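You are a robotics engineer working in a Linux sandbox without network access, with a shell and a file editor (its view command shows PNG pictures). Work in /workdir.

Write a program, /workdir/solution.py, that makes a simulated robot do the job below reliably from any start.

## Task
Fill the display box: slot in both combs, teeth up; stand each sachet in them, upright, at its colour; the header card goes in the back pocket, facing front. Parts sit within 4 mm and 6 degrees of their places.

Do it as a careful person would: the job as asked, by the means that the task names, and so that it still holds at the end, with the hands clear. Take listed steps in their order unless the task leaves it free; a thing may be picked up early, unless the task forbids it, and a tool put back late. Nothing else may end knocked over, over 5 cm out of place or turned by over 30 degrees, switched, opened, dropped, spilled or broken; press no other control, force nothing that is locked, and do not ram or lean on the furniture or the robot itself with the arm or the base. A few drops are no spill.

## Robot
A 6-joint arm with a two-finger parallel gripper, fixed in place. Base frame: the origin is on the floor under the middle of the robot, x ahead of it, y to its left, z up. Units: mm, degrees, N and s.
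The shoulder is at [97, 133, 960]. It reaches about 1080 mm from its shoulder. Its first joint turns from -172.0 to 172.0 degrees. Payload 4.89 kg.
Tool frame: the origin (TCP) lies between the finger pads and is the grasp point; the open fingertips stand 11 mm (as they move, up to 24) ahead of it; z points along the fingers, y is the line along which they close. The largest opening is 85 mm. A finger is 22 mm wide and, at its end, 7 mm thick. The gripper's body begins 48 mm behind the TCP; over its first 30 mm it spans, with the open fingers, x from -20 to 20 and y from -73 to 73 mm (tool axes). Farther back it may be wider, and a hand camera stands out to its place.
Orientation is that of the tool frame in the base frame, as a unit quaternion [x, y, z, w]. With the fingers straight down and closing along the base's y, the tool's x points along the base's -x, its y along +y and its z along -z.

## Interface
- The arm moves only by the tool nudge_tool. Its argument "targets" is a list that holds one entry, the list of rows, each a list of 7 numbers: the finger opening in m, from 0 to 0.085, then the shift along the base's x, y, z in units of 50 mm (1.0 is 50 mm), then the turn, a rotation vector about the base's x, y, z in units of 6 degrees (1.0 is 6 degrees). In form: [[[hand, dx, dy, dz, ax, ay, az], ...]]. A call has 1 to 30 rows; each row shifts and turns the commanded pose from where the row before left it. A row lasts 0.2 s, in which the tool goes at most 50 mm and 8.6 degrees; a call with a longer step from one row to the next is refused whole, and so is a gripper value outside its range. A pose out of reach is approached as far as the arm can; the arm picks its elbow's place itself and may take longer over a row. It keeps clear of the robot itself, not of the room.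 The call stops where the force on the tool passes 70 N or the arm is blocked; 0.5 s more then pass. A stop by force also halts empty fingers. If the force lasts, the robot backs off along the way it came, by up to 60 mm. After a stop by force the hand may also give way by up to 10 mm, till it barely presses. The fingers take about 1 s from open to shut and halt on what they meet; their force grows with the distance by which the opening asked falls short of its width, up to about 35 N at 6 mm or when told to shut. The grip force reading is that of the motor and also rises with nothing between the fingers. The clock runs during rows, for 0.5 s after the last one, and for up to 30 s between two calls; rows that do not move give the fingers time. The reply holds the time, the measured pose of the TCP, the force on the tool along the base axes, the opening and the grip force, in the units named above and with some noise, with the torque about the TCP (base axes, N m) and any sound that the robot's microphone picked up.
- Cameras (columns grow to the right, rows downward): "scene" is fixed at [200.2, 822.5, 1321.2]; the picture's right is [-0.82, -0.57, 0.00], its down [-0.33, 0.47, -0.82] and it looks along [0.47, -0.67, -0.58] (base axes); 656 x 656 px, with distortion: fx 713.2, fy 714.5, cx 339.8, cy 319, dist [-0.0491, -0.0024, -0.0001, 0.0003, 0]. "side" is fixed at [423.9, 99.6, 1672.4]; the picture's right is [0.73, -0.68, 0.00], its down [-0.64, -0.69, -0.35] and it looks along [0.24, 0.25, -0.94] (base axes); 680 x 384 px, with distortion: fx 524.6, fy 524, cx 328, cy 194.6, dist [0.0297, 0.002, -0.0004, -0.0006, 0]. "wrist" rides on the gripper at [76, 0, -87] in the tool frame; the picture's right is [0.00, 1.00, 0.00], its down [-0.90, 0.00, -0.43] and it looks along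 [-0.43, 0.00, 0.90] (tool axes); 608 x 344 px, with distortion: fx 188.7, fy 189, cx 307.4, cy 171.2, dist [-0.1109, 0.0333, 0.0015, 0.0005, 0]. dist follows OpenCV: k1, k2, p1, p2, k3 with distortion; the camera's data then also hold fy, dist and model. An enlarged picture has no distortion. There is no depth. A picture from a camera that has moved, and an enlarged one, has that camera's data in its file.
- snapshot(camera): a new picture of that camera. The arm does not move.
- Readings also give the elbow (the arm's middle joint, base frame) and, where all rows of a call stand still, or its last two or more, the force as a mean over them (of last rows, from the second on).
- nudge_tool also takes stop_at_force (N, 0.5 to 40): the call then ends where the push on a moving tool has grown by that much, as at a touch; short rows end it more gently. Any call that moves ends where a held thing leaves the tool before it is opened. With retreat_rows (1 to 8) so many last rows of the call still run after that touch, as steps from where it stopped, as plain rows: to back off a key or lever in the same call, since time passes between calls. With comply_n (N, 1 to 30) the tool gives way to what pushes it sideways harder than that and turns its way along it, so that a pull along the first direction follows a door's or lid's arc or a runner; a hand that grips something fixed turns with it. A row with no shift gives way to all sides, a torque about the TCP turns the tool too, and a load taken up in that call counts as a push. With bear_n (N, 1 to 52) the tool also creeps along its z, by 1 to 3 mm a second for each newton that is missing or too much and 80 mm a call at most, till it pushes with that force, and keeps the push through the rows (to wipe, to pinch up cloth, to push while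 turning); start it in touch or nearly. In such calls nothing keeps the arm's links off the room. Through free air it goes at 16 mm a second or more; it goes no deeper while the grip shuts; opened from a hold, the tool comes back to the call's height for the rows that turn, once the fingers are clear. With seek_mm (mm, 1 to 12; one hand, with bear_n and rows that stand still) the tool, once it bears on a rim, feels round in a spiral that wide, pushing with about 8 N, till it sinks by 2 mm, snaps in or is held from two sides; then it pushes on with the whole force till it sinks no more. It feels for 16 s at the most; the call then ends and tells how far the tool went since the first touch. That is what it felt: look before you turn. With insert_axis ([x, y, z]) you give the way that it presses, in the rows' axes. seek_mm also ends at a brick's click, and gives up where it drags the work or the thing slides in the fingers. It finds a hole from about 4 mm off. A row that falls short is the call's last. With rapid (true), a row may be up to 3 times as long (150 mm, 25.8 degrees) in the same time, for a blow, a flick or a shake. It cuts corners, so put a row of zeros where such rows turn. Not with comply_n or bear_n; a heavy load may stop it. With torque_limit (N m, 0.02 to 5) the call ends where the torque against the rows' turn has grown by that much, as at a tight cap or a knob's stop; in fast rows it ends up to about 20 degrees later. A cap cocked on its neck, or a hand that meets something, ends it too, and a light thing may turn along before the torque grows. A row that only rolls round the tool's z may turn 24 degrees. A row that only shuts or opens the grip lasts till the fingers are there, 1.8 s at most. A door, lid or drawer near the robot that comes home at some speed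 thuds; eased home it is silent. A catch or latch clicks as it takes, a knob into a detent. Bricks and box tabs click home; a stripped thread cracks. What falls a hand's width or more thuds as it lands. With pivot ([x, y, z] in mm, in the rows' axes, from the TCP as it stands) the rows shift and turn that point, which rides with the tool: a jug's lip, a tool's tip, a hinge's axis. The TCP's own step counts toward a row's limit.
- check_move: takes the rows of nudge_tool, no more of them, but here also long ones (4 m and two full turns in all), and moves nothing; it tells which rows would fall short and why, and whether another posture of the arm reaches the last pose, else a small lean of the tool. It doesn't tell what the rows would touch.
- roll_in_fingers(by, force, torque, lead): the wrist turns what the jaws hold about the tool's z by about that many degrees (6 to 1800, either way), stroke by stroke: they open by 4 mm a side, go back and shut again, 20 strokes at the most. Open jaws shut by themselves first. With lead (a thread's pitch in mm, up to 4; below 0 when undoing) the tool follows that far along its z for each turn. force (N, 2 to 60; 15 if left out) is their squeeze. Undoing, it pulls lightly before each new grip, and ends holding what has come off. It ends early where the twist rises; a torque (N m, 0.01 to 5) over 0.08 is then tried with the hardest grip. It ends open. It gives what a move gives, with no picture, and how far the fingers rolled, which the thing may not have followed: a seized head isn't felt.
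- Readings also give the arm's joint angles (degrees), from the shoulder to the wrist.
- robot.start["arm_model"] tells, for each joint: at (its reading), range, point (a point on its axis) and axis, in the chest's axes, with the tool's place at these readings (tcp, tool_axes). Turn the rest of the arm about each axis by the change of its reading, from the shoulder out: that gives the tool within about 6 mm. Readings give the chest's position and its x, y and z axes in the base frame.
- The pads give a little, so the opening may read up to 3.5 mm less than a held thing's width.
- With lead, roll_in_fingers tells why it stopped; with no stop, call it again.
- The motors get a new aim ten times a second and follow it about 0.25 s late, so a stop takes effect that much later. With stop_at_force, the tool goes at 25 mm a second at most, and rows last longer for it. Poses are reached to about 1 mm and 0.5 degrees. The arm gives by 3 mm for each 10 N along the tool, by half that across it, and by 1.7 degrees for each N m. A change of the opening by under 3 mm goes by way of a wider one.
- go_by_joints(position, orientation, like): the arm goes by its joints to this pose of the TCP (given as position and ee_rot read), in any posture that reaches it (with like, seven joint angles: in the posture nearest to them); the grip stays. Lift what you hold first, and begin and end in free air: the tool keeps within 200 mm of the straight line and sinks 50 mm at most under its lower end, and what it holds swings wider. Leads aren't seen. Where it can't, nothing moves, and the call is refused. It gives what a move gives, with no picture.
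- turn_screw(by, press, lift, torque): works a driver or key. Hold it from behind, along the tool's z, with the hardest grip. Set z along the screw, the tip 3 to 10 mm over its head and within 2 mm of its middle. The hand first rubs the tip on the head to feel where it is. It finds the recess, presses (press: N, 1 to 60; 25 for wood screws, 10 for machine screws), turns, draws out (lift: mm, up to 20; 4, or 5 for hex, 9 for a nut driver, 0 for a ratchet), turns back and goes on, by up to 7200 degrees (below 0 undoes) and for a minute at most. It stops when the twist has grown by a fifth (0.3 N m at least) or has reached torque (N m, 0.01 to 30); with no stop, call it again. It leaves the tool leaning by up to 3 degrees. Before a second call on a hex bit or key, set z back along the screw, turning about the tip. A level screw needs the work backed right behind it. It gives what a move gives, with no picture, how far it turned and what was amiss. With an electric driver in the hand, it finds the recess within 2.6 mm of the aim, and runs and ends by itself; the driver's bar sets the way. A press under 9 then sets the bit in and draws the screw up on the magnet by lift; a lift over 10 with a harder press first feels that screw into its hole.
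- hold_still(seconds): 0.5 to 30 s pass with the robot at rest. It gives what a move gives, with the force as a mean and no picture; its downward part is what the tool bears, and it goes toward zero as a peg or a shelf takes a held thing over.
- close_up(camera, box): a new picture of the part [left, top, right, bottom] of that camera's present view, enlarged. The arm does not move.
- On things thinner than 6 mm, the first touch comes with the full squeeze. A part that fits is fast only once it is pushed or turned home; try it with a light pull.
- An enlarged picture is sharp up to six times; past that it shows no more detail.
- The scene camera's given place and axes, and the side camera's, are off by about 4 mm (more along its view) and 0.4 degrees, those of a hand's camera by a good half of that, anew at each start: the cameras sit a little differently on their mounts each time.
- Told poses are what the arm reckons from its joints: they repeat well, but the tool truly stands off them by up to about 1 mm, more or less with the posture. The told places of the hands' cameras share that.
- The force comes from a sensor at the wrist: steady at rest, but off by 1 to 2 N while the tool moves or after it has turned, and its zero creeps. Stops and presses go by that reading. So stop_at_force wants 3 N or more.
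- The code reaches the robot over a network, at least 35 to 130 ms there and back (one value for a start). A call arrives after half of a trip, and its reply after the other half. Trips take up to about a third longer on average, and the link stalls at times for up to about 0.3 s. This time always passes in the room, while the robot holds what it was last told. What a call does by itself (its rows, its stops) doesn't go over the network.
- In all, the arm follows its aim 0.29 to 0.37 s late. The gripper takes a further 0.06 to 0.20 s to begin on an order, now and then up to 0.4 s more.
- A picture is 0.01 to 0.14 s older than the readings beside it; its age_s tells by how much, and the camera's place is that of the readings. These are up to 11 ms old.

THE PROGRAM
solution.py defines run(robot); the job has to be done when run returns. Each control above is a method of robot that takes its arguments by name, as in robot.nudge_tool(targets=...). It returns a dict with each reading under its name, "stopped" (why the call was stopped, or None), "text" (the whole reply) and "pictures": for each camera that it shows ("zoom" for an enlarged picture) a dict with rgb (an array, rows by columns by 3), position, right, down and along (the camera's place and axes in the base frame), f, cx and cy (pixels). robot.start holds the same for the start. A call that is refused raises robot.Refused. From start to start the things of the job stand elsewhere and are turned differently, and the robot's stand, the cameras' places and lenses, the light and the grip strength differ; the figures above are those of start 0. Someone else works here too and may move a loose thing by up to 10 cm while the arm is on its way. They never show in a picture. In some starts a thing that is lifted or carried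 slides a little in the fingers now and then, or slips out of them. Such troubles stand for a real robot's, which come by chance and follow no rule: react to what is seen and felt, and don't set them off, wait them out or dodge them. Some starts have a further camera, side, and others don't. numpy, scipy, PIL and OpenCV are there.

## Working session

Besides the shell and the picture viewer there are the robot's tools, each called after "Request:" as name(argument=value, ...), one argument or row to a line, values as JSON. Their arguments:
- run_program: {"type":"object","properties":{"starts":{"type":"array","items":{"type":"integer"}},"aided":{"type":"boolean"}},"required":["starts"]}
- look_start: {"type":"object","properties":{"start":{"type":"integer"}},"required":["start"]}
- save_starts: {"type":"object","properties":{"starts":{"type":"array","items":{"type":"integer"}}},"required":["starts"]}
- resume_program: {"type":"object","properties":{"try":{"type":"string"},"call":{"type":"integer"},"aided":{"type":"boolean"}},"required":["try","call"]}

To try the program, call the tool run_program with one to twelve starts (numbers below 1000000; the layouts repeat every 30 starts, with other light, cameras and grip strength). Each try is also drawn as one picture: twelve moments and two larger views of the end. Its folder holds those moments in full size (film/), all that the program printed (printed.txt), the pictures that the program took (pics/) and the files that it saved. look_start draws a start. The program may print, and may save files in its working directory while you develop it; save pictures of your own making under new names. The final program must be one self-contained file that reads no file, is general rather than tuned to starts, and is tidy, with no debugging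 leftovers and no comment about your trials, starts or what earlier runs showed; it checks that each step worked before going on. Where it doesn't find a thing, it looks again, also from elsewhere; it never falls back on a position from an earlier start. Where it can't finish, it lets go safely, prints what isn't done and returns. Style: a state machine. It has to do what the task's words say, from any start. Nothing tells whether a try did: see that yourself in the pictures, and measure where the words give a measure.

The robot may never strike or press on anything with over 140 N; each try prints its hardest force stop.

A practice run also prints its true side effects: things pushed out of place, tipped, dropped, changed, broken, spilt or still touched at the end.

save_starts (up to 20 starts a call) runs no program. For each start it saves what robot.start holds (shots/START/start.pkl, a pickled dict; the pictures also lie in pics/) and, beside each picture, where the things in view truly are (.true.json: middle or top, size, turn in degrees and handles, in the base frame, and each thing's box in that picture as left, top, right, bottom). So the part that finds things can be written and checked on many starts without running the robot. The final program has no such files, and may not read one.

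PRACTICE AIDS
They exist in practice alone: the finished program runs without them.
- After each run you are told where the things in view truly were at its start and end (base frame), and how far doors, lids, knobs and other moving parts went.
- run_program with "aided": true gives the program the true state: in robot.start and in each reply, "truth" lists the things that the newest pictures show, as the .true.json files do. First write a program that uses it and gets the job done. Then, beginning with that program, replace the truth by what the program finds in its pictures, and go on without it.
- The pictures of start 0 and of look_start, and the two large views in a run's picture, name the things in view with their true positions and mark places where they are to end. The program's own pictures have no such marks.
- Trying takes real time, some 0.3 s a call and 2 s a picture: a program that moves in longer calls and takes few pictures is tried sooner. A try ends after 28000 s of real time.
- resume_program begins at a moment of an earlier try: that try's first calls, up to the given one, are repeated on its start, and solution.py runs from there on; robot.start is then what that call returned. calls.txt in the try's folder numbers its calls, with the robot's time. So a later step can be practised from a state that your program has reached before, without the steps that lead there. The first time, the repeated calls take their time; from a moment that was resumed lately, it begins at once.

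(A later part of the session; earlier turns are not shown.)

```bash
cd /workdir; cp -r dev dev_v9; cat dev/p9_job.py
```

```text
# ---------------------------------------------------------------- the job

TABLE_HEIGHTS = np.arange(660.0, 781.0, 20.0)
SURVEY_SPOTS = ((-260, -60), (-140, -210), (140, -210), (260, -90),
                (-380, -170), (-200, 20), (0, -120), (360, -190))
SURVEY_STANCES = ((90, 280), (55, 250), (125, 300))
SEEK_SPOTS, SEEK_RADIUS = ((-140, -40), (0, -130), (140, -40), (0, 30)), 160.0
MAX_ATTEMPTS, MAX_SEARCHES, MAX_MISSES, MAX_MISHAPS = 6, 10, 2, 40
TOUCH_FORCE, FIRST_LIFT, SAFE_HEIGHT = 4.0, 30.0, 200.0
SQUEEZE, SEAM_WIDTH, WIDTH_CHANGE = 8.0, 4.3, 0.25
SEAM_SLIDE, MAX_SLIDE, MAX_PIVOT, EARLY_TOUCH = 20.0, 8.0, 3.0, 2.0
SEARCH_STEPS = (0, 0, 1, -1, 2, -2)
BOX_YIELD, PARTING_LEAN = 0.7, 2.0
HOOK_GAP, DRAW_LENGTHS = 18.0, range(5, 31, 5)
SHIFT_LIMIT, ANGLE_LIMIT = 4.0 + 1.5, 6.0 + 2.0     # what the task allows, and the scatter of a measurement


def box_spots(start):
    """Where to look for the box: wherever the fixed cameras show stripes, then all round the robot."""
    fixed = [View(picture) for name, picture in start["pictures"].items() if name != "wrist"]
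    height = np.median(TABLE_HEIGHTS)
    spots = [box.pose[:3, 3] for box in box_candidates(fixed, SHOULDER + 400 * X, 750, [height], 8.0, 2)[:3]]
    return spots + [transform(pose(*SHOULDER[:2], height, rz=turn), 700 * X) for turn in (35, 0, 70, -35, -70)]


@dataclass
class Handling:
    """How the part at hand is taken to its place, and how far that has got."""
    kind: Kind
    grip: np.ndarray                # the tool's planned pose in the part's frame
    turn: float                     # of the part in its place
    origin: np.ndarray = None       # the part's pose in its rack
    stance: np.ndarray = None       # from that to the pose in which it is stood there after a fall
    grasped: np.ndarray = None      # the part's pose in the tool's frame as the fingers shut
    width: float = None             # between the fingers then
    released: np.ndarray = None     # the tool's pose as it let go in the box
    delivered: bool = False
    box_confirmed: bool = False
    retaken: bool = False
    jams: int = 0
    searches: int = 0
    misses: int = 0                 # of the fingers at it since it fell


class Job:
    """The state machine. Each state is a method that returns the next state."""

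    def __init__(self, robot):
        self.robot, self.arm = robot, Arm(robot)
        self.box, self.places, self.box_drawn = None, [], False
        self.waiting, self.filled = [], {}      # the parts in the racks, and the part in each place
        self.fallen = {}                        # the sachets that lie about, each with its handling
        self.emptied = []                       # the blocks of rack that parts were taken from
        self.place = self.part = self.handling = None
        self.attempts, self.mishaps = Counter(), 0
        self.box_spots, self.stances = iter(2 * box_spots(robot.start)), itertools.cycle(SURVEY_STANCES)

    def run(self):
        state = self.find_box
        while state:
            try:
                state = state()
            except (Mishap, self.robot.Refused) as mishap:
                print(f"{state.__name__}: {mishap}")
                self.mishaps += 1
                if self.mishaps < MAX_MISHAPS:
                    state = self.recover
                else:
                    state = self.give_up if self.mishaps < MAX_MISHAPS + 3 else self.report

    # -- what is known

    @property
    def holding(self):
        return self.part is not None and self.part.holder is self.arm

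    @property
    def lost(self):
        """Whether the part at hand has been lifted and is now neither held nor seen anywhere."""
        lifted = self.handling is not None and self.handling.origin is not None
        return lifted and self.part not in self.bodies

    @property
    def standing(self):
        return [self.box, *self.filled.values(), *self.waiting, *self.fallen] if self.box else []

    @property
    def bodies(self):
        return self.standing + [self.part] * self.holding

    @property
    def kind(self):
        return self.handling.kind

    @property
    def target(self):
        return self.box.pose @ self.place.local @ pose(rz=self.handling.turn)

    @property
    def front(self):
        """The box's frame, turned if need be so that y points away from the robot."""
        away = self.box.pose[:2, 1] @ (self.box.pose[:2, 3] - SHOULDER[:2]) > 0
        return self.box.pose @ pose(rz=0 if away else 180)

    def empty_places(self):
        return [place for place in self.places if place not in self.filled]

    def racks(self):
        return self.emptied + [Body("rack", KINDS[part.shape].rack, upright(part)) for part in self.waiting]

    def free_slots(self):
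        others = [body for body in self.bodies if body is not self.part]
        return [rack.pose for rack in self.emptied
                if rack.shape is KINDS[SACHET].rack and not overlaps(Body("sachet", SACHET, rack.pose), others)]

    def blocked(self, part, heights):
        """Whether a fallen sachet lies over the part, between two heights from its upper edge."""
        length, _, top = part.shape.size
        points = transform(part.pose, grid(np.linspace(-0.5, 0.5, 15) * length, 0, top + np.arange(*heights, 5.0)))
        return any(body.distance(points) < 8 for body in self.fallen)

    def covered(self, part):
        return self.blocked(part, (-25, 30))

    def open_places(self):
        """The empty places of the earliest step that can still be worked on."""
        empty = self.empty_places()
        if any(place.shape is COMB for place in empty):
            empty = [place for place in empty if place.shape is not SACHET]
        empty = [place for place in empty if self.attempts[place] < MAX_ATTEMPTS
                 and not self.blocked(place.occupant(self.box), (-place.shape.size[2], 80))]
        return [place for place in empty if place.shape is empty[0].shape]

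    def next_place(self):
        """The first open place for which a part stands ready, and those parts; or None."""
        for place in self.open_places():
            suited = [part for part in self.waiting if place.suits(part) and not self.covered(part)]
            if suited:
                return place, suited
        return None

    def sachets_go_first(self):
        """Whether there is still a sachet to be placed while one lies about, which may give that one room."""
        work = self.next_place()
        return work is not None and work[0].shape is SACHET

    def box_too_far(self):
        """Whether the box, empty and not drawn nearer yet, has a place for a comb or the card at the end of the arm's reach."""
        farther = shifted(self.box.pose, 5 * self.front[:3, 1])
        return not (self.filled or self.box_drawn) and not all(
            any(choose_grip(part, farther @ place.local, []) for part in self.waiting if place.suits(part))
            for place in self.places if place.shape is not SACHET)

    def missing(self):
        """How many parts of each sort have not been found, the card first: it would pass for a green sachet."""
        wanted = Counter((place.shape, place.colour) for place in reversed(self.empty_places()))
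        return wanted - Counter((part.shape, part.colour) for part in [*self.waiting, *self.fallen])

    # -- moving and looking

    def outline(self):
        """Points, in the tool's frame, on the hand and on what it holds."""
        points = [WRIST_SKIN, hand_shape(self.arm.opening).skin(12.0)]
        if self.holding:
            points.append(transform(self.part.local, self.part.shape.skin(8.0)))
        return np.concatenate(points)

    def travel(self, goal):
        self.arm.move(*route(self.arm.aim, goal, self.outline(), self.standing), rest=1)

    def rise(self):
        height = max(0.0, self.box.pose[2, 3] + SAFE_HEIGHT - self.arm.pose[2, 3])
        clear = leaned(shifted(self.arm.pose, height * Z), self.arm.pose[:3, 3] - 80 * Z, 15, passing=True)
        if clear is not None:
            self.arm.move(clear, step=15)

    def look_from(self, tool, pivot, shown):
        """A picture of the points shown from that pose, leaned to be reached and raised to be clear of things."""
        for height in np.arange(0, 100, 20):
            goal = leaned(shifted(tool, height * Z), pivot, 45)
            if goal is not None and clearance([goal], self.outline(), self.standing) > 10:
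                self.travel(goal)
                return self.arm.look(shown)
        raise Mishap("the camera cannot get to its place")

    def look_down(self, point, yaw, height, shown, pitch=0.0):
        return self.look_from(pose(*point, rz=yaw) @ pose(ry=-pitch) @ pose(30, 0, height) @ DOWN, point, shown)

    def look_around(self, point, yaw, height, span):
        return self.look_down(point, yaw, height, point + grid((-span, span), (-span, span), (0, 100)))

    def look_beside(self, part, tool, side):
        """A picture of a standing part from just over the grasp, a little to one side of its plane."""
        step = side * KINDS[part.shape].side_step * part.pose[:3, 1]
        return self.look_from(shifted(tool, step + 60 * Z), tool[:3, 3] - 60 * Z, part.corners())

    def look_facing(self, part, side):
        """A picture of one face of a standing part, with both its ends."""
        foot = upright(part)
        point = transform(foot, (0, side * 0.5 * part.shape.size[2], 0))
        return self.look_down(point, heading(foot) - side * 90, part.shape.size[2] + 100, part.corners())

    def look_into_box(self):
        """Two pictures of all that is in the box, which is searched for if it is not where it was."""
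        if not self.search_box(self.look_around(self.box.pose[:3, 3], heading(self.front) + 90, 280, 220)):
            self.search_box(self.look_around(self.box.pose[:3, 3], heading(self.front) + 45, 280, 220))
        return [self.look_down(transform(self.front, (x, -30, 0)), heading(self.front) + 90, 240,
                               self.box.corners() + 40 * Z) for x in (-70, 70)]

    def box_guesses(self, view, believed):
        """Where the box was, then where the view shows its colours and those of the parts in it."""
        yield believed
        pattern = pattern_of(self.box) + [(colour, weight / SLOTS, transform(place.local, points))
                                          for place, part in self.filled.items() if place.shape is not COMB
                                          for colour, weight, points in pattern_of(part)]
        for _, matrix in candidates(pattern, [view], believed[:3, 3], 160, heading(believed) + np.arange(-60, 61, 3), 3.0, 4):
            yield matrix

    def search_box(self, view):
        """Refit the box in a view that shows it whole. Short of a sure fit, the colours decide among the guesses."""
        believed, fits = self.box.pose, []
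        for guess in self.box_guesses(view, believed):
            self.box.pose = guess
            agreement = measure(self.box, [view], self.bodies, 14.0)
            if agreement > SURE_FIT:
                return True
            fits.append((colour_match(self.box, [view], self.bodies) + 0.3 * agreement, agreement, self.box.pose))
        _, agreement, best = max(fits, key=lambda fit: fit[0])
        self.box.pose = best if agreement else believed
        return agreement > 0

    def box_is_there(self):
        return measure(self.box, [self.arm.look(self.box.corners())], self.bodies) or self.handling.box_confirmed

    def confirm(self, place, views):
        """Count the place as filled only if its part is seen in it, in the views or else from close by."""
        part = self.filled.setdefault(place, place.occupant(self.box))

        def sits(views):
            part.local = place.local
            if not measure(part, views, self.bodies):
                return False
            shift, angle = misplacement(part, self.box.pose @ place.local)
            return shift < SHIFT_LIMIT and angle < ANGLE_LIMIT

        if views and sits(views):
            return True
        for side in np.array([1, -1]) * near_side(part):
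            view = self.look_facing(place.occupant(self.box), side)
            measure(self.box, [view], self.bodies, 8.0)
            if sits([view]):
                return True
        del self.filled[place]
        return False

    # -- the part in the hand

    def check_grip(self):
        if not self.arm.gripping or self.arm.width > self.kind.width + 2.0:
            raise Mishap(f"the {self.part.name} is not between the fingers")

    def take_hold(self, over, *way):
        """Go to the first pose, feel the way through the others and shut the fingers."""
        self.travel(over)
        if self.arm.move(*way, step=10, touch=1.5 * TOUCH_FORCE):
            raise Mishap(f"the fingers met something at the {self.part.name}")
        if self.kind.feel:
            self.arm.move(shifted(way[-1], -self.kind.feel * uphill(way[-1])), step=1.2, touch=TOUCH_FORCE)
        self.arm.set_fingers(max(0.0, self.kind.width - SQUEEZE))
        self.check_grip()

    def measure_hold(self):
        """Correct the part's pose in the hand, and return how far it has slid down since the grasp.

        A comb is seen. A sachet is felt, for it thins towards its seam. The card shows it only at a touch.
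        """
        self.check_grip()
        grasped = self.handling.grasped
        if self.part.shape is SACHET and self.arm.width < SEAM_WIDTH:
            self.part.local = grasped @ pose(z=-SEAM_SLIDE)
        if self.part.shape is COMB:
            believed, self.part.local = self.part.local, grasped @ pose(z=-11)
            view = self.arm.look(self.part.corners())
            if fit_edges(self.part, [view], [], [(3, 1.5, 14, 0, 9, 0)], (3, 0.7, 15, 0.1, 4, 0.3)) < 0.45:
                self.part.local = believed
        return -twist(inverse(grasped) @ self.part.local)[2]

    def hold_is_firm(self):
        """Whether the part still lies in the fingers as it was grasped."""
        steady = abs(self.arm.width - self.handling.width) < WIDTH_CHANGE
        return self.measure_hold() < MAX_SLIDE and steady

    def has_pivoted(self):
        """Whether the part has turned in the fingers, as a long one does when only its end touches."""
        before = self.part.local
        self.measure_hold()
        return abs(twist(inverse(before) @ self.part.local)[4]) > MAX_PIVOT

    def touched_early(self):
        """Whether a touch came with the part believed over the box. It has slid by that much, which is noted."""
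        gap = self.part.corners()[:, 2].min() - self.box.corners()[:, 2].max()
        if gap > EARLY_TOUCH:
            self.part.local = self.part.local @ pose(z=-gap)
        return gap > EARLY_TOUCH

    def over_rack(self, height):
        """The tool pose that holds the part so high over the floor of the slot that it came from."""
        stance = np.eye(4) if self.handling.stance is None else self.handling.stance
< truncated lines 309-345 >
...      views.append(self.look_down(self.box.pose[:3, 3], heading(self.front) + turn, height + pitch / 2,
                                            self.box.corners(), pitch))
                if not pitch:
                    self.search_box(views[-1])
            box = face_box(self.box, views[-2:])
            if box and calibrate(box, views, least=3) and calibrate(box, views, least=4):
                self.box, self.places = box, places_in(box)
                return self.survey
        raise Mishap("the pictures of the box do not agree")

    def survey(self):
        """Look round the box from ever more spots, and then from other stances, until every part is found."""
        self.arm.opening, self.waiting = 85.0, [part for part in self.waiting if self.covered(part)]
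        centre = transform(self.front, (0, -60, RACK_FLOOR))
        for turn, height in itertools.islice(self.stances, len(SURVEY_STANCES)):
            views = []
            for spot in SURVEY_SPOTS:
                views.append(self.look_around(transform(self.front, (*spot, 0)), heading(self.front) + turn, height, 330))
                if len(views) >= 4 and len(views) % 2 == 0:
                    for (shape, colour), wanted in self.missing().items():
                        self.waiting += find_standing(shape, colour, wanted, views, centre, 480, self.bodies)
                    if not self.missing():
                        return self.draw_box if self.box_too_far() else self.choose
        return self.choose

    def draw_box(self):
        """Hook the empty box by its near wall, and draw it as much nearer as there is room for."""
        nearer, walls = -self.front[:3, 1], transform(self.box.pose, BOX.skin())
        length = max((length for length in DRAW_LENGTHS
                      if all(body.distance(walls + length * nearer) > 5 for body in self.waiting + self.racks())), default=0)
        tip = transform(self.front, (0, INNER_Y[0] + HOOK_GAP + 8, RIM - 12))
        hook = leaned(pose(*tip) @ pointing(heading(self.front)) @ pose(z=-FINGERTIP), tip, 25)
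        self.box_drawn, self.arm.opening = True, 0.0
        if hook is None:
            raise Mishap("the box is out of reach")
        self.travel(hook @ pose(z=-50))
        self.arm.move(hook, shifted(hook, (HOOK_GAP + length) * nearer), step=5, touch=2 * TOUCH_FORCE)
        self.box.pose = shifted(self.box.pose, length * nearer)
        return self.recover

    def choose(self):
        """Take up the first empty place for which there is a part; after a failure, with another part.

        Before the card comes, go back to any sachet that was left lying.
        """
        work, places, self.handling = self.next_place(), self.open_places(), None
        lying = [part for part, handling in self.fallen.items() if handling.searches < MAX_SEARCHES]
        if lying and not self.sachets_go_first():
            self.part, self.handling = lying[0], self.fallen.pop(lying[0])
            return self.seek
        if work is None:
            self.attempts.update(places * MAX_ATTEMPTS)
            return self.choose if places else self.inspect
        self.place, suited = work
        self.part = suited[self.attempts[self.place] % len(suited)]
        self.attempts[self.place] += 1
        return self.approach

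    def approach(self):
        """Plan the grip, and measure the part from close by."""
        plan = choose_grip(self.part, self.box.pose @ self.place.local, self.bodies)
        if plan is None:
            raise Mishap(f"no grip on the {self.part.name} reaches its place")
        self.handling = Handling(KINDS[self.part.shape], *plan)
        self.arm.opening = self.kind.opening
        grasp = upright(self.part) @ self.handling.grip
        nearer = near_side(self.part)
        views = [self.look_facing(self.part, nearer)] if self.part.shape is CARD else []
        for side, enough in ((nearer, SURE_FIT), (-nearer, 0.0)):
            views.append(self.look_beside(self.part, grasp, side))
            if locate(self.part, views, self.bodies) > enough:
                return self.grasp
        raise Mishap(f"the {self.part.name} is not where it was")

    def grasp(self):
        foot, grip = upright(self.part), self.handling.grip
        tools = picking(foot, grip, self.kind)
        if tools is None:
            return self.choose
        self.take_hold(*tools[:2])
        in_plane = twist(grip @ inverse(self.arm.pose) @ foot) * (1, 0, 1, 0, 1, 0)
        self.part.holder, self.part.local = self.arm, inverse(grip) @ pose(*in_plane)
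        self.handling.grasped, self.handling.origin, self.handling.width = self.part.local, self.part.pose, self.arm.width
        self.waiting.remove(self.part)
        self.emptied.append(Body("rack", self.kind.rack, self.part.pose))
        return self.lift

    def lift(self):
        """Draw the part out of its slot; stand it back and take it anew if it does not stay firm in the fingers."""
        for height, step in ((FIRST_LIFT, 10), (self.kind.lifted - RACK_FLOOR, 25)):
            self.arm.move(self.over_rack(height), step=step)
            if not self.hold_is_firm():
                print(f"the {self.part.name} slid in the fingers")
                return self.put_back
        return self.carry

    def carry(self):
        """Bring the part high over its place, and see that the box is still there."""
        self.check_grip()
        self.travel(self.way_in()[0])
        self.handling.delivered = True
        self.measure_hold()
        return self.insert if self.box_is_there() else self.follow_box

    def follow_box(self):
        """Look for the box from higher up, the part still in the hand."""
        believed = self.box.pose
        for turn in (90, 45):
            if self.search_box(self.look_around(believed[:3, 3], heading(self.front) + turn, 280, 220)):
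                self.handling.box_confirmed = norm(twist(inverse(believed) @ self.box.pose)) < 2.0
                return self.go_on
        raise Mishap("the box is not to be seen")

    def go_on(self):
        """After a hitch, bring the part to its place once more if that is still worth trying."""
        self.attempts[self.place] += 1
        in_reach = placing(self.target, inverse(self.part.local), self.part.shape)
        return self.carry if in_reach and self.attempts[self.place] <= MAX_ATTEMPTS else self.put_back

    def insert(self):
        """Line the part up over its slot, feel it through the mouth and lower it until it touches."""
        if self.arm.move(self.way_in()[1], step=10, touch=TOUCH_FORCE, rest=1):
            raise Mishap(f"the {self.part.name} met something over the box")
        if not self.box_is_there():
            return self.follow_box
        if self.handling.jams:
            self.measure_hold()
        aside = SEARCH_STEPS[self.handling.jams] * self.target[:3, :2] @ self.kind.search
        hover, *entry, through, deep = (shifted(tool, aside) for tool in self.way_in()[1:])
        self.arm.move(hover)
        if entry:
            touched = self.arm.move(entry[0], step=1.2, touch=TOUCH_FORCE)
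            if touched and self.touched_early():
                print(f"the {self.part.name} slid in the fingers")
                self.arm.move(hover, step=10)
                return self.put_back
            over = (self.arm.pose[2, 3] - entry[0][2, 3] + 3.0) * Z * touched
            self.arm.move(*(shifted(tool, over) for tool in entry), step=2, touch=2 * TOUCH_FORCE)
        if not (self.arm.move(through, step=1.2, touch=TOUCH_FORCE) or self.has_pivoted()):
            self.arm.move(shifted(deep, -3 * Z), step=3, touch=TOUCH_FORCE)
            self.check_grip()
            return self.release
        print(f"the {self.part.name} caught on the way in")
        self.handling.jams, self.handling.box_confirmed = self.handling.jams + 1, False
        self.arm.move(hover, step=10)
        return self.insert if self.handling.jams < len(SEARCH_STEPS) else self.put_back

    def release(self):
        """Let go. A sachet leans away from the one before it meanwhile, or the finger would tip that over."""
        if self.part.shape is SACHET:
            self.arm.move(turned(self.arm.aim, self.target[:3, 3], PARTING_LEAN * self.box.pose[:3, 1]))
        self.handling.released = self.arm.aim
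        self.box.pose = shifted(self.box.pose, BOX_YIELD * self.kind.sway * near_end(self.target) * self.target[:3, 0])
        self.let_go()
        self.filled[self.place] = self.place.occupant(self.box)
        return self.check

    def check(self):
        """See that the part sits in its place."""
        views = []
        if self.part.shape is not CARD:
            free_side = np.sign(self.part.pose[:3, 1] @ self.box.pose[:3, :3] @ (1, -1, 0))
            views.append(self.look_beside(self.part, self.target @ self.handling.grip, free_side))
            measure(self.box, views, self.bodies)
        if self.confirm(self.place, views):
            return self.choose
        print(f"the {self.place.name} does not sit right")
        return self.seek if self.part.shape is SACHET or self.handling.retaken else self.retake

    def retake(self):
        """Take hold of the part where it was let go, and draw it out of the box for another try."""
        self.handling.retaken, self.arm.opening = True, 2 * self.kind.release
        self.take_hold(shifted(self.handling.released, 50 * uphill(self.handling.released)), self.handling.released)
        self.part.attach(self.arm)
        self.arm.move(*reversed(self.way_in()[1:-1]), step=5)
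        return self.carry

    def put_back(self):
        """Stand the part in the rack."""
        self.check_grip()
        seat, over = self.over_rack(0), self.over_rack(FIRST_LIFT)
        if self.handling.stance is not None or norm(self.arm.aim[:2, 3] - over[:2, 3]) > 4:
            self.travel(self.over_rack(self.kind.lifted - RACK_FLOOR))
            self.arm.move(over, step=10, touch=TOUCH_FORCE)
        for step in (0, 1, -1, 0.3):
            aside = step * self.kind.doubt * self.handling.origin[:3, 1]
            if step:
                self.arm.move(shifted(self.arm.aim, 8 * Z), step=4)
                self.arm.move(shifted(seat, aside + (self.arm.aim - seat)[2, 3] * Z), touch=TOUCH_FORCE)
            self.arm.move(shifted(seat, aside - 6 * Z), step=2, touch=TOUCH_FORCE)
            if self.arm.pose[2, 3] < seat[2, 3] + 8:
                break
        self.let_go()
        self.handling.delivered = False
        return self.seek

    def recover(self):
        """Get clear; then go on with the part in the hand, seek it if it is lost, or look afresh."""
        if not self.places:
            self.box = None
            return self.find_box
        if self.holding and not self.arm.gripping:
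            self.part.attach(None)
        if not self.holding and (self.arm.gripping or self.arm.opening == 0):
            self.arm.set_fingers(min(85.0, self.arm.width + 6.0))
        self.rise()
        if self.holding:
            return self.go_on if self.handling.stance is None else self.put_back
        self.fallen.pop(self.part, None)
        if self.lost and self.handling.searches < MAX_SEARCHES:
            return self.seek
        self.look_into_box()
        return self.survey

    def seek(self):
        """Look round the spot where the part was last known: it may stand in its place or its rack, or lie askew."""
        self.handling.searches += 1
        self.rise()
        self.arm.opening, likeliest = 85.0, self.part.pose
        views = self.look_into_box()
        if self.handling.delivered and self.confirm(self.place, views):
            return self.choose
        for _ in range(2):
            away = (likeliest[:3, 3] - SHOULDER)[:2]
            spot = np.r_[SHOULDER[:2] + away * max(1.0, (MIN_REACH + 200) / norm(away)), self.box.pose[2, 3]]
            shown = spot + grid((-SEEK_RADIUS, SEEK_RADIUS), (-SEEK_RADIUS, SEEK_RADIUS), (0, 100))
            views = [self.look_down(spot + self.front[:3, :2] @ offset, heading(self.front) + 90, 220, shown)
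                     for offset in SEEK_SPOTS]
            self.part.pose = self.handling.origin
            if locate(self.part, views, self.bodies) > FAIR_FIT:
                self.waiting.append(self.part)
                return self.choose
            if self.part.shape is not SACHET:
                break
            likeliest, agreement = find_fallen(self.part.colour, likeliest, views, spot, SEEK_RADIUS,
                                               self.bodies + self.racks())
            self.part.pose = likeliest
            if agreement > FAIR_FIT:
                self.fallen[self.part], self.handling.delivered = self.handling, False
                return self.retrieve if self.handling.searches < MAX_SEARCHES else self.choose
        return self.survey

    def retrieve(self):
        """Take a fallen sachet where the fingers have room, and lift it clear."""
        plan = choose_rescue(self.part, self.free_slots(), self.bodies + self.racks(), self.box.pose[2, 3])
        if plan is None or self.handling.misses == MAX_MISSES:
            print(f"the fingers have no room at the fallen {self.part.name}")
            self.handling.misses = 0
            if not self.sachets_go_first():
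                self.handling.searches = MAX_SEARCHES
            return self.choose
        self.handling.misses += 1
        self.handling.kind, grip, self.handling.origin, self.handling.stance = plan
        self.arm.opening, grasp = self.kind.opening, self.part.pose @ grip
        self.take_hold(*way_to(grasp))
        del self.fallen[self.part]
        self.handling.misses = 0
        along_pads = twist(inverse(grasp) @ self.arm.pose) * (1, 0, 1, 0, 1, 0)
        self.part.holder, self.part.local = self.arm, inverse(grip @ pose(*along_pads))
        self.arm.move(shifted(self.arm.aim, BACK_OFF * uphill(grasp)), step=8)
        return self.put_back

    def inspect(self):
        """Look over all but the combs, which are hidden now; go back to any place that turns out empty."""
        self.arm.opening = 85.0
        views = self.look_into_box()
        for place in [place for place in self.filled if place.shape is not COMB]:
            self.confirm(place, views)
        return self.survey if self.open_places() else self.report

    def give_up(self):
        """Set down what is in the hand, and get clear."""
        if self.holding:
            self.arm.move(shifted(self.arm.aim, (self.box.pose[2, 3] - self.part.pose[2, 3]) * Z), step=3, touch=TOUCH_FORCE)
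            self.let_go()
        if self.box:
            self.rise()
        return self.report

    def report(self):
        if not self.places:
            print("Not done: the box was not found.")
        elif self.empty_places():
            print("Not done:", ", ".join(place.name for place in self.empty_places()))
        else:
            print("The display box is filled.")


def run(robot):
    Job(robot).run()
```

```bash
cd /workdir/dev; pkill -f dry.py; grep -c . /tmp/dry.txt; cat build.py; python3 build.py final; wc -l ../solution.py; sed -n 305,350p p9_job.py; cat finals.py
```

```text
14
import glob,sys,re,os
os.chdir(os.path.dirname(os.path.abspath(__file__)))
src=''.join(open(f).read().rstrip('\n')+'\n\n\n' for f in sorted(glob.glob('p[0-9]_*.py'))).rstrip('\n')+'\n'
if 'final' not in sys.argv:
    states=re.findall(r'    def (\w+)\(self\):',src[src.index('    # -- states'):])
    states=[s for s in states if re.search(r'self\.%s\b(?!\()'%s,src)]
    src+=open('monitor.py').read().replace('STATES',' '.join(states))
    for extra in sys.argv[1:]: src+=open(extra).read()
open('../solution.py','w').write(src); compile(src,'solution.py','exec'); print(len(src.split('\n')),'lines')
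1801 lines
1800 ../solution.py

    def over_rack(self, height):
        """The tool pose that holds the part so high over the floor of the slot that it came from."""
        stance = np.eye(4) if self.handling.stance is None else self.handling.stance
        tool = holding(self.handling.origin, height, stance @ inverse(self.part.local), AIR_LEAN)
        if tool is None:
            raise Mishap(f"the rack of the {self.part.name} is out of reach")
        return tool

    def way_in(self):
        tools = placing(self.target, inverse(self.part.local), self.part.shape)
        if tools is None:
            raise Mishap(f"the place of the {self.place.name} is out of reach")
        return tools

    def let_go(self):
        """Open the fingers a little and draw them off the part."""
        self.arm.set_fingers(self.kind.release)
        self.part.attach(None)
        self.arm.move(shifted(self.arm.aim, 50 * uphill(self.arm.aim)), step=15)

    # -- states

    def find_box(self):
        """Look closely at the next spot where the box may be."""
        spot = next(self.box_spots, None)
        if spot is None:
            return self.report
        view = self.look_around(spot, bearing(spot), 320, 400)
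        for candidate in box_candidates([view], spot, 330, TABLE_HEIGHTS, 4.0)[:2]:
            self.box = face_box(candidate, [view])
            if self.box:
                return self.calibrate_camera
        return self.find_box

    def calibrate_camera(self):
        """See the box from several sides to learn how the hand camera really sits."""
        for height in (200, 230):
            views = []
            for turn, pitch in ((180, 0), (120, 35), (60, 35), (0, 0), (90, 0)):
                views.append(self.look_down(self.box.pose[:3, 3], heading(self.front) + turn, height + pitch / 2,
                                            self.box.corners(), pitch))
                if not pitch:
                    self.search_box(views[-1])
            box = face_box(self.box, views[-2:])
            if box and calibrate(box, views, least=3) and calibrate(box, views, least=4):
import re,glob,sys,numpy as np
rows=[]
for a in sys.argv[1:]:
  for f in glob.glob('/workdir/runs/%s_*/log.txt'%a):
    for l in open(f):
        m=re.match(r'  final (.*) \[(.*)\] tilt (\S+) yaw (\S+)',l)
        if m: rows.append((f[14:-8],m.group(1),np.array(m.group(2).split(),float),float(m.group(3)),float(m.group(4))))
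for kind in ('comb','sachet','card'):
    R=[r for r in rows if kind in r[1] and np.linalg.norm(r[2])<12]
    E=np.array([r[2] for r in R]); T=np.array([r[3] for r in R])
    print(kind,len(R),'mean',E.mean(0).round(2),'sd',E.std(0).round(2),'max',np.abs(E).max(0),'tilt hist',np.bincount(T.astype(int)))
    for r in sorted(R,key=lambda r:-np.linalg.norm(r[2]))[:(8 if kind=='sachet' else 3)]: print('    ',r[0],r[1],r[2],round(np.linalg.norm(r[2]),1),r[3],r[4])
```

```bash
cd /workdir/dev; cat p6_arm.py p7_plan.py p8_rescue.py
```

```text
# ---------------------------------------------------------------- the arm

SHOULDER, WRIST_LENGTH, WRIST_OFFSET, WRIST_LINK = np.array([60.0, 0.0, 960.0]), 242.0, 133.0, 100.0
MIN_REACH, MAX_STRETCH, SPARE_STRETCH, MAX_ROLL = 400.0, 806.0, 6.0, 170.0
FINGERTIP, WIDE_GAP, EMPTY_WIDTH, STRIDE = 24.0, 15.0, 0.8, 40.0
DOWN = pose(ry=180)
WRIST_SKIN = wrist_shape().skin(12.0)


class Mishap(Exception):
    """A step did not go as planned."""


def pointing(yaw, pitch=0.0):
    """Fingers down, the camera looking along yaw; pitch swings the fingers that way too."""
    return pose(rz=yaw) @ pose(ry=-pitch) @ DOWN


def bearing(point):
    return np.degrees(np.arctan2(point[1] - SHOULDER[1], point[0] - SHOULDER[0]))


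def tilt_of(tool):
    return np.degrees(np.arccos(np.clip(-tool[2, 2], -1, 1)))


def uphill(tool):
    """The steepest way up along the pads."""
    way = Z - tool[2, 1] * tool[:3, 1]
    return way / norm(way)


def posture(tool):
    """How far upper arm and forearm stretch for this pose, and the first and last joint's angles."""
    wrist = tool[:3, 3] - WRIST_LENGTH * tool[:3, 2] - SHOULDER
    first = np.arctan2(wrist[1], wrist[0]) - np.arcsin(min(1.0, WRIST_OFFSET / norm(wrist[:2])))
    side = np.array([-np.sin(first), np.cos(first), 0.0])
    link = np.cross(tool[:3, 2], side)
    link /= norm(link)
    last = np.arctan2(link @ tool[:3, 1], -link @ tool[:3, 0])
    return norm(wrist - WRIST_OFFSET * side - WRIST_LINK * link), np.degrees(first), np.degrees(last)


def tilt_and_yaw(tool):
    """The tool's tilt from fingers down, as a rotation vector, and its yaw as the last joint counts it."""
    axis = np.cross(-Z, tool[:3, 2])
    tilt = tilt_of(tool) * axis / max(norm(axis), 1e-9)
    _, first, last = posture(tool)
    return np.r_[tilt[:2], first - last + wrapped(heading(pose(0, 0, 0, *-tilt) @ tool @ DOWN) - first + last)]


def between(start, end, step):
    """Poses on the way from start to end, at most step mm and 7 degrees apart."""
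    first, last = (np.r_[tool[:3, 3], tilt_and_yaw(tool)] for tool in (start, end))
    count = int(max(norm((last - first)[:3]) / step, norm((last - first)[3:]) / 7.0)) + 1
    return [pose(*values[:5]) @ pointing(values[5]) for values in np.linspace(first, last, count + 1)[1:]]


def leaned(tool, pivot, limit, axis=None, passing=False):
    """The pose, leaned towards the robot about a level axis just enough to be reached, or None.

    The arm's spare stretch is used only at the limit of the lean. Unless the hand is just passing,
    the pose must also leave room to the robot and to the last joint's end.
    """
    across = pose(rz=bearing(pivot))[:3, 1]
    axis = -across if axis is None else -np.sign(axis @ across) * axis
    for angle in np.arange(0, limit + 0.01, 0.5):
        candidate = turned(tool, pivot, angle * axis)
        stretch, _, last = posture(candidate)
        if stretch <= MAX_STRETCH + SPARE_STRETCH * (angle == limit):
            roomy = abs(last) <= MAX_ROLL and norm((candidate[:3, 3] - SHOULDER)[:2]) > MIN_REACH
            return candidate if roomy or passing else None
    return None


class Arm:
    """Moves the tool to poses of the base frame, and takes pictures with the hand camera."""

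    def __init__(self, robot):
        self.robot, self.reading = robot, robot.start
        self.lens = robot.start["pictures"]["wrist"]
        self.camera = inverse(self.pose) @ View(self.lens).told
        self.mount = np.zeros(6)
        self.opening = 85.0
        self.aim = self.pose        # the commanded pose, which the measured one scatters round

    @property
    def pose(self):
        matrix = pose(*self.reading["position"])
        matrix[:3, :3] = Rotation.from_quat(self.reading["ee_rot"]).as_matrix()
        return matrix

    @property
    def width(self):
        return self.reading["gripper_width"]

    @property
    def gripping(self):
        return self.width > self.opening + EMPTY_WIDTH

    def move(self, *targets, step=STRIDE, touch=None, rest=0):
        """Go through the poses. With touch (N), stop at a contact and return whether there was one."""
        poses = [self.aim]
        for target in targets:
            poses += between(poses[-1], target, step)
        poses += poses[-1:] * rest
        rows = [[self.opening / 1000, *(b[:3, 3] - a[:3, 3]) / 50, *twist(b @ inverse(a))[3:] / 6]
                for a, b in zip(poses, poses[1:])]
        options = {"stop_at_force": touch} if touch else {}
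        for first in range(0, len(rows), 30):
            self.reading = self.robot.nudge_tool(targets=[np.array(rows[first:first + 30]).tolist()], **options)
            self.aim, stopped = self.pose, self.reading["stopped"]
            if touch and stopped and "as much as was asked" in stopped:
                return True
            if stopped:
                raise Mishap(stopped)
        miss = twist(inverse(poses[-1]) @ self.pose)
        if norm(miss[:3]) > 6.0:
            raise Mishap("the arm fell short of its aim")
        if norm(miss[:3]) < 2.0:
            self.aim = poses[-1] @ pose(*0.25 * miss)
        return False

    def set_fingers(self, opening):
        self.opening = opening
        self.move(rest=3)

    def look(self, points, border=15.0):
        """An enlarged picture that just holds the points."""
        height, width = self.lens["rgb"].shape[:2]
        local = transform(inverse(self.pose @ self.camera), points)
        rays = np.c_[np.clip(local[:, :2] / np.maximum(local[:, 2:], 10.0), -1.7, 1.7), np.ones(len(local))]
        pixels = cv2.projectPoints(rays, np.zeros(3), np.zeros(3), lens_matrix(self.lens),
                                   np.array(self.lens["dist"], float))[0][:, 0]
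        low, high = np.clip([pixels.min(axis=0) - border, pixels.max(axis=0) + border], 0, (width, height))
        half = np.clip(np.max((high - low) / (width, height)), 0.3, 1.0) * np.array([width, height]) / 2
        middle = np.clip((low + high) / 2, half, (width, height) - half)
        reply = self.robot.close_up(camera="wrist", box=np.round(np.r_[middle - half, middle + half]).astype(int).tolist())
        return View(reply["pictures"]["zoom"], self.mount, Body("hand", hand_shape(self.width), self.pose))


def clearance(tools, points, bodies):
    """The least gap between the bodies and some points of the tool frame, over several poses."""
    cloud = np.concatenate([transform(tool, points) for tool in tools])
    cloud = cloud[cloud[:, 2] < max((body.corners()[:, 2].max() for body in bodies), default=0) + 30]
    return min((body.distance(cloud) for body in bodies if len(cloud)), default=30.0)


def route(start, goal, points, bodies):
    """Waypoints from start to goal that lift the points of the tool frame clear over the bodies.

    They cross at the least height that leaves a wide gap, else as high as the arm can.
    """
    def passed(tool):
        return leaned(tool, tool[:3, 3] - 100 * Z, 30, passing=True)

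    def gap(way):
        return clearance([tool for a, b in zip(way, way[1:]) for tool in between(a, b, 10.0)], points, bodies)

    least, found = min(WIDE_GAP, 0.8 * clearance([start, goal], points, bodies)), None
    for height in max(start[2, 3], goal[2, 3]) + np.arange(0, 260, 15):
        over = [tool if height - tool[2, 3] < 1 else passed(shifted(tool, (height - tool[2, 3]) * Z)) for tool in (start, goal)]
        if any(tool is None for tool in over):
            continue
        across = [over[0], *map(passed, between(*over, STRIDE)[:-1]), over[1]]
        if all(tool is not None for tool in across) and gap([start, *across, goal]) >= least:
            found = [start, *across, goal]
            if gap(across) >= WIDE_GAP:
                break
    if found is None:
        raise Mishap("there is no free way for the hand")
    return [b for a, b in zip(found, found[1:]) if not np.allclose(a, b)]
# ---------------------------------------------------------------- how each part is handled

@dataclass(frozen=True)
class Kind:
    """How to handle a kind of part. Heights are those of its foot over the foot of the box."""
    width: float                # between the shut fingers
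    opening: float              # of the fingers as they come down round it
    release: float              # and as they leave it
    holds: tuple                # where along it the fingers may take it
    depth: float                # of the grasp point under its top
    max_pitch: float            # of the hand, within the part's plane
    side_step: float            # of the camera, to see its face
    lifted: float               # clear of its rack and its neighbours
    high: float                 # clear of all that is in the box before it
    hover: float                # just over the mouth of its slot
    mouth: float
    seat: float
    search: tuple               # the step aside after it has caught on the mouth
    rack: Shape
    tilt: float = 0.0           # within its plane, if it goes in by one corner
    sway: float = 0.0           # of that corner, to either side of its place
    max_lean: float = 0.0       # out of its plane, which its rack and its slot leave room for
    feel: float = 0.0           # how far the fingers feel on past the grasp, for what it lies on
    doubt: float = 1.0          # about where its foot is, when it is stood back


KINDS = {
    COMB: Kind(width=4.0, opening=22.0, release=10.0, holds=tuple(PITCH * np.arange(-3, 4)), depth=-1.0,
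               max_pitch=55, side_step=0.0, lifted=68.0, high=80.0, hover=60.0, mouth=RIM, seat=FLOOR,
               search=(0.0, 1.2), rack=rack_shape((156, 44, 12)), tilt=4.0, sway=2.0),
    SACHET: Kind(width=5.0, opening=22.0, release=8.5, holds=(-15.0, 0.0, 15.0), depth=2.0,
                 max_pitch=35, side_step=45.0, lifted=104.0, high=118.0, hover=62.0, mouth=FLOOR + COMB_SIZE[2],
                 seat=FLOOR + SPINE, search=(2.0, 0.0), rack=rack_shape((86, 31, 24)), max_lean=4.0),
    CARD: Kind(width=3.0, opening=50.0, release=9.0, holds=(-55.0, -28.0, 0.0, 28.0, 55.0), depth=10.0,
               max_pitch=50, side_step=60.0, lifted=62.0, high=130.0, hover=90.0, mouth=RIM, seat=FLOOR,
               search=(0.0, 0.9), rack=rack_shape((126, 26, 22)), tilt=7.0, sway=3.5, max_lean=7.0),
}
POCKET_PLAY, AIR_LEAN, THROUGH, CORNER_DEPTH = 1.6, 12.0, 10.0, 7.0


@dataclass(eq=False)
class Place:
    """Where a part belongs, in the box's frame."""
    name: str
    shape: Shape
    local: np.ndarray
    colour: str = None

    def suits(self, part):
        return part.shape is self.shape and part.colour == self.colour

    def occupant(self, box):
        """A part that stands exactly in this place."""
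        return Body(self.name, self.shape, self.local, self.colour, holder=box)


def places_in(box):
    places = [Place(f"{name} comb", COMB, pose(0, y, FLOOR)) for name, y in zip(("back", "front"), GUIDES_Y)]
    for slot in range(SLOTS):
        colour = box.colour[slot * len(box.colour) // SLOTS]
        local = pose((slot - (SLOTS - 1) / 2) * PITCH, MIDDLE_Y, KINDS[SACHET].seat, rz=90)
        places.append(Place(f"{colour} sachet in slot {slot + 1}", SACHET, local, colour))
    return places + [Place("header card", CARD, pose(0, POCKET_Y, FLOOR))]


def upright(part):
    """The part's pose once the fingers have righted it in its slot."""
    foot = transform(part.pose, (0, 0, 12)) - 12 * Z
    return pose(*foot, rz=heading(part.pose))


def near_side(part):
    """The sign of the part's y that points to the robot."""
    return np.sign(part.pose[:3, 1] @ (SHOULDER - part.pose[:3, 3]))


def near_end(target):
    """The sign of the pose's x that points to the robot."""
    return np.sign(target[:3, 0] @ (SHOULDER - target[:3, 3]))


def holding(foot, height, grip, max_lean):
    """The tool pose that holds a part with its foot at a height over the pose foot, or None."""
    raised = shifted(foot, height * Z)
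    return leaned(raised @ grip, raised[:3, 3], max_lean, raised[:3, 0])


def lean_of(matrix):
    """How far a part leans out of the upright plane."""
    return abs(np.degrees(np.arcsin(matrix[2, 1])))


def picking(foot, grip, kind):
    """The tool poses over the part, at the grasp and with the part lifted, or None."""
    grasp = holding(foot, 0, grip, kind.max_lean)
    if grasp is None:
        return None
    over = shifted(grasp, (kind.depth + FINGERTIP + 16) * Z)
    tools = [leaned(over, over[:3, 3], 6), grasp, holding(foot, kind.lifted - RACK_FLOOR, grip, 2 * kind.max_lean)]
    return None if any(tool is None for tool in tools) else tools


def placing(target, grip, shape):
    """The tool poses with the part high over its place, hovering, through the mouth, and at its deepest.

    A comb or the card fits its slot closely from end to end. So it goes in by one corner, short of the
    slot's end, and slides to that end before the other corner comes down: three more poses after hovering.
    """
    def held(height, max_lean, motion=np.eye(4)):
        return holding(target, height - kind.seat, motion @ grip, max_lean)

    kind, end = KINDS[shape], near_end(target)
    way, sway = [held(kind.hover, 0)], pose(end * kind.sway)
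    if kind.tilt:
        corner = end * shape.size[0] / 2
        tilt = pose(corner, ry=end * kind.tilt) @ pose(-corner)
        way = [held(kind.hover, AIR_LEAN, inverse(sway) @ tilt)]
        way += [held(kind.mouth - CORNER_DEPTH, AIR_LEAN, motion) for motion in (inverse(sway) @ tilt, sway @ tilt, sway)]
    tools = [held(kind.high, AIR_LEAN), *way, held(kind.mouth - THROUGH, kind.max_lean, sway)]
    if any(tool is None for tool in tools):
        return None
    slope = np.tan(np.radians(lean_of(tools[-1] @ inverse(grip))))
    depth = min(kind.mouth - kind.seat, POCKET_PLAY / max(slope, 1e-3))
    return tools + [shifted(tools[-1], (THROUGH - depth) * Z)]


def choose_grip(part, target, bodies):
    """The tool's pose in the part's frame, and the turn of the target, that suit both ends best."""
    kind, foot = KINDS[part.shape], upright(part)
    pitches = np.arange(-kind.max_pitch, kind.max_pitch + 1, 5)
    turns = (0,) if part.shape is CARD else (0, 180)
    options = []
    for hold, pitch, side in itertools.product(kind.holds, pitches, (0, 180)):
        grip = pose(hold, 0, part.shape.size[2] - kind.depth) @ pointing(side, pitch)
        pick = picking(foot, grip, kind)
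        for turn in turns if pick else ():
            place = placing(target @ pose(rz=turn), grip, part.shape)
            rolls = place and [posture(tool)[2] for tool in (pick[1], place[-1])]
            if place and max(np.abs(rolls)) < MAX_ROLL - 10:
                leans = sum(lean_of(tool @ inverse(grip)) for tool in (pick[1], place[-1]))
                strain = max(posture(tool)[0] for tool in pick + place) - (MAX_STRETCH - 15)
                swing = abs(rolls[0] - rolls[1]) + abs(rolls[0]) / 4
                cost = max(-pitch, 1.5 * pitch) / 10 + abs(hold) / 25 + 2 * leans + max(strain, 0) / 8 + swing / 60
                options.append((cost, grip, turn, pick + place))
    others = [body for body in bodies if body is not part]
    for _, grip, turn, tools in sorted(options, key=lambda option: option[0]):
        if clearance(tools, WRIST_SKIN, others) > 3.0:
            return grip, turn
    return None
# ---------------------------------------------------------------- taking up a sachet that has fallen
# One that stands or leans is pinched by its faces and stood upright in an empty slot of a rack.
# One that lies flat is first spanned by its long edges and stood there on its end.

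BACK_OFF, MAX_TILT, TIP_GAP, LYING, MAX_SLOPE = 45.0, 58.0, 3.0, 45.0, 0.12
PINCHED = [replace(KINDS[SACHET], opening=opening) for opening in (22.0, 15.0, 10.0)]
SPANNED = replace(KINDS[SACHET], width=SACHET_SIZE[2], opening=85.0, release=85.0, feel=10.0, doubt=3.5)
UPRIGHT = [pose(rz=turn) for turn in (0, 180)]
ON_END = [turn @ pose(z=SACHET_SIZE[0] / 2, ry=end) @ inverse(TO_MIDDLE) for turn in UPRIGHT for end in (-90, 90)]


def pinches():
    """Grips on the faces, near the upper edge, that have the pads on the sachet and the palm off it; and their costs."""
    half_x, _, top = SACHET.size / (2, 2, 1)
    spots = [(x, top) for x in np.linspace(-45, 45, 7)] + [*itertools.product((-half_x, half_x), (45, 57, 69))]
    pads, palm = grid((-10, 0, 10), 0, (16, 22)), grid((-10, 0, 10), 0, (-18, -30))
    for (x, z), pitch, side, shallow in itertools.product(spots, np.arange(-45, 46, 15), (0, 180), (0, 1)):
        grip = pose(x, 0, z) @ pointing(side, pitch) @ pose(z=2 - 12 * shallow)
        on = [np.all(np.abs(transform(inverse(TO_MIDDLE) @ grip, points)) <= SACHET.size / 2, axis=1).mean()
              for points in (pads, palm)]
        if on[0] > 0.8 and on[1] == 0:
            yield grip, abs(pitch) / 30 + abs(x) / 40 + 2 * shallow


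def spans():
    """Grips across the long edges, the hand slanting and the corners of its fingertips just short of them; and their costs."""
    for x, roll, face, side, slant in itertools.product(np.linspace(-40, 40, 5), (-20, -10, 0, 10, 20), (-90, 90),
                                                        (0, 180), (-45, -35, 35, 45)):
        square = TO_MIDDLE @ pose(x, rx=roll + face) @ pose(rz=side)
        depth = SACHET_SIZE[2] / 2 * np.sin(np.radians(abs(roll))) - TIP_GAP
        yield square @ pose(z=depth, ry=slant) @ pose(11 * np.sign(slant), 0, -11), 8 + abs(roll) / 5 + abs(x) / 40


@cache
def hand_points(kind):
    return np.r_[WRIST_SKIN, hand_shape(kind.opening).skin(7.0), hand_shape(kind.width - 2).skin(7.0)]


def way_to(grasp):
    """The tool poses on the way to a fallen sachet."""
    back = grasp @ pose(z=-BACK_OFF)
    return shifted(back, BACK_OFF * Z), back, grasp @ pose(z=-BACK_OFF / 2), grasp


def choose_rescue(sachet, slots, bodies, table):
    """The best kind of hold, grip, slot and stance in it for a fallen sachet, or None."""
    def room(tools, kind):
        grasp, hand = tools[-1], hand_points(kind)
        reached = [*tools, shifted(grasp, 2 * BACK_OFF * Z)]
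        if tilt_of(grasp) > MAX_TILT or any(leaned(tool, tool[:3, 3], 0) is None for tool in reached):
            return 0.0
        return min(clearance(tools, hand, others), transform(grasp, hand)[:, 2].min() - table)

    def takings(matrix, kind, grips):
        for grip, cost in grips:
            gap = room(way_to(matrix @ grip), kind)
            if gap > 0:
                yield cost + tilt_of(matrix @ grip) / 15 + 40 / kind.opening - min(gap, 5.0), kind, grip

    others, by_faces = [body for body in bodies if body is not sachet], list(pinches())
    options = [option for kind in PINCHED for option in takings(sachet.pose, kind, by_faces)]
    if lean_of(sachet.pose) > LYING:
        level = [(grip, cost) for grip, cost in spans() if abs((sachet.pose @ grip)[2, 1]) < MAX_SLOPE]
        options += takings(sachet.pose, SPANNED, level)
    for _, kind, grip in sorted(options, key=lambda option: option[0]):
        stands = [(room([slot @ stance @ grip], kind), slot, stance)
                  for slot, stance in itertools.product(slots, ON_END if kind is SPANNED else UPRIGHT)]
        for gap, slot, stance in sorted(stands, key=lambda stand: -stand[0]):
            if gap > 2.0 and (kind is not SPANNED or any(takings(slot @ stance, PINCHED[1], by_faces))):
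                return kind, grip, slot, stance
    return None
```

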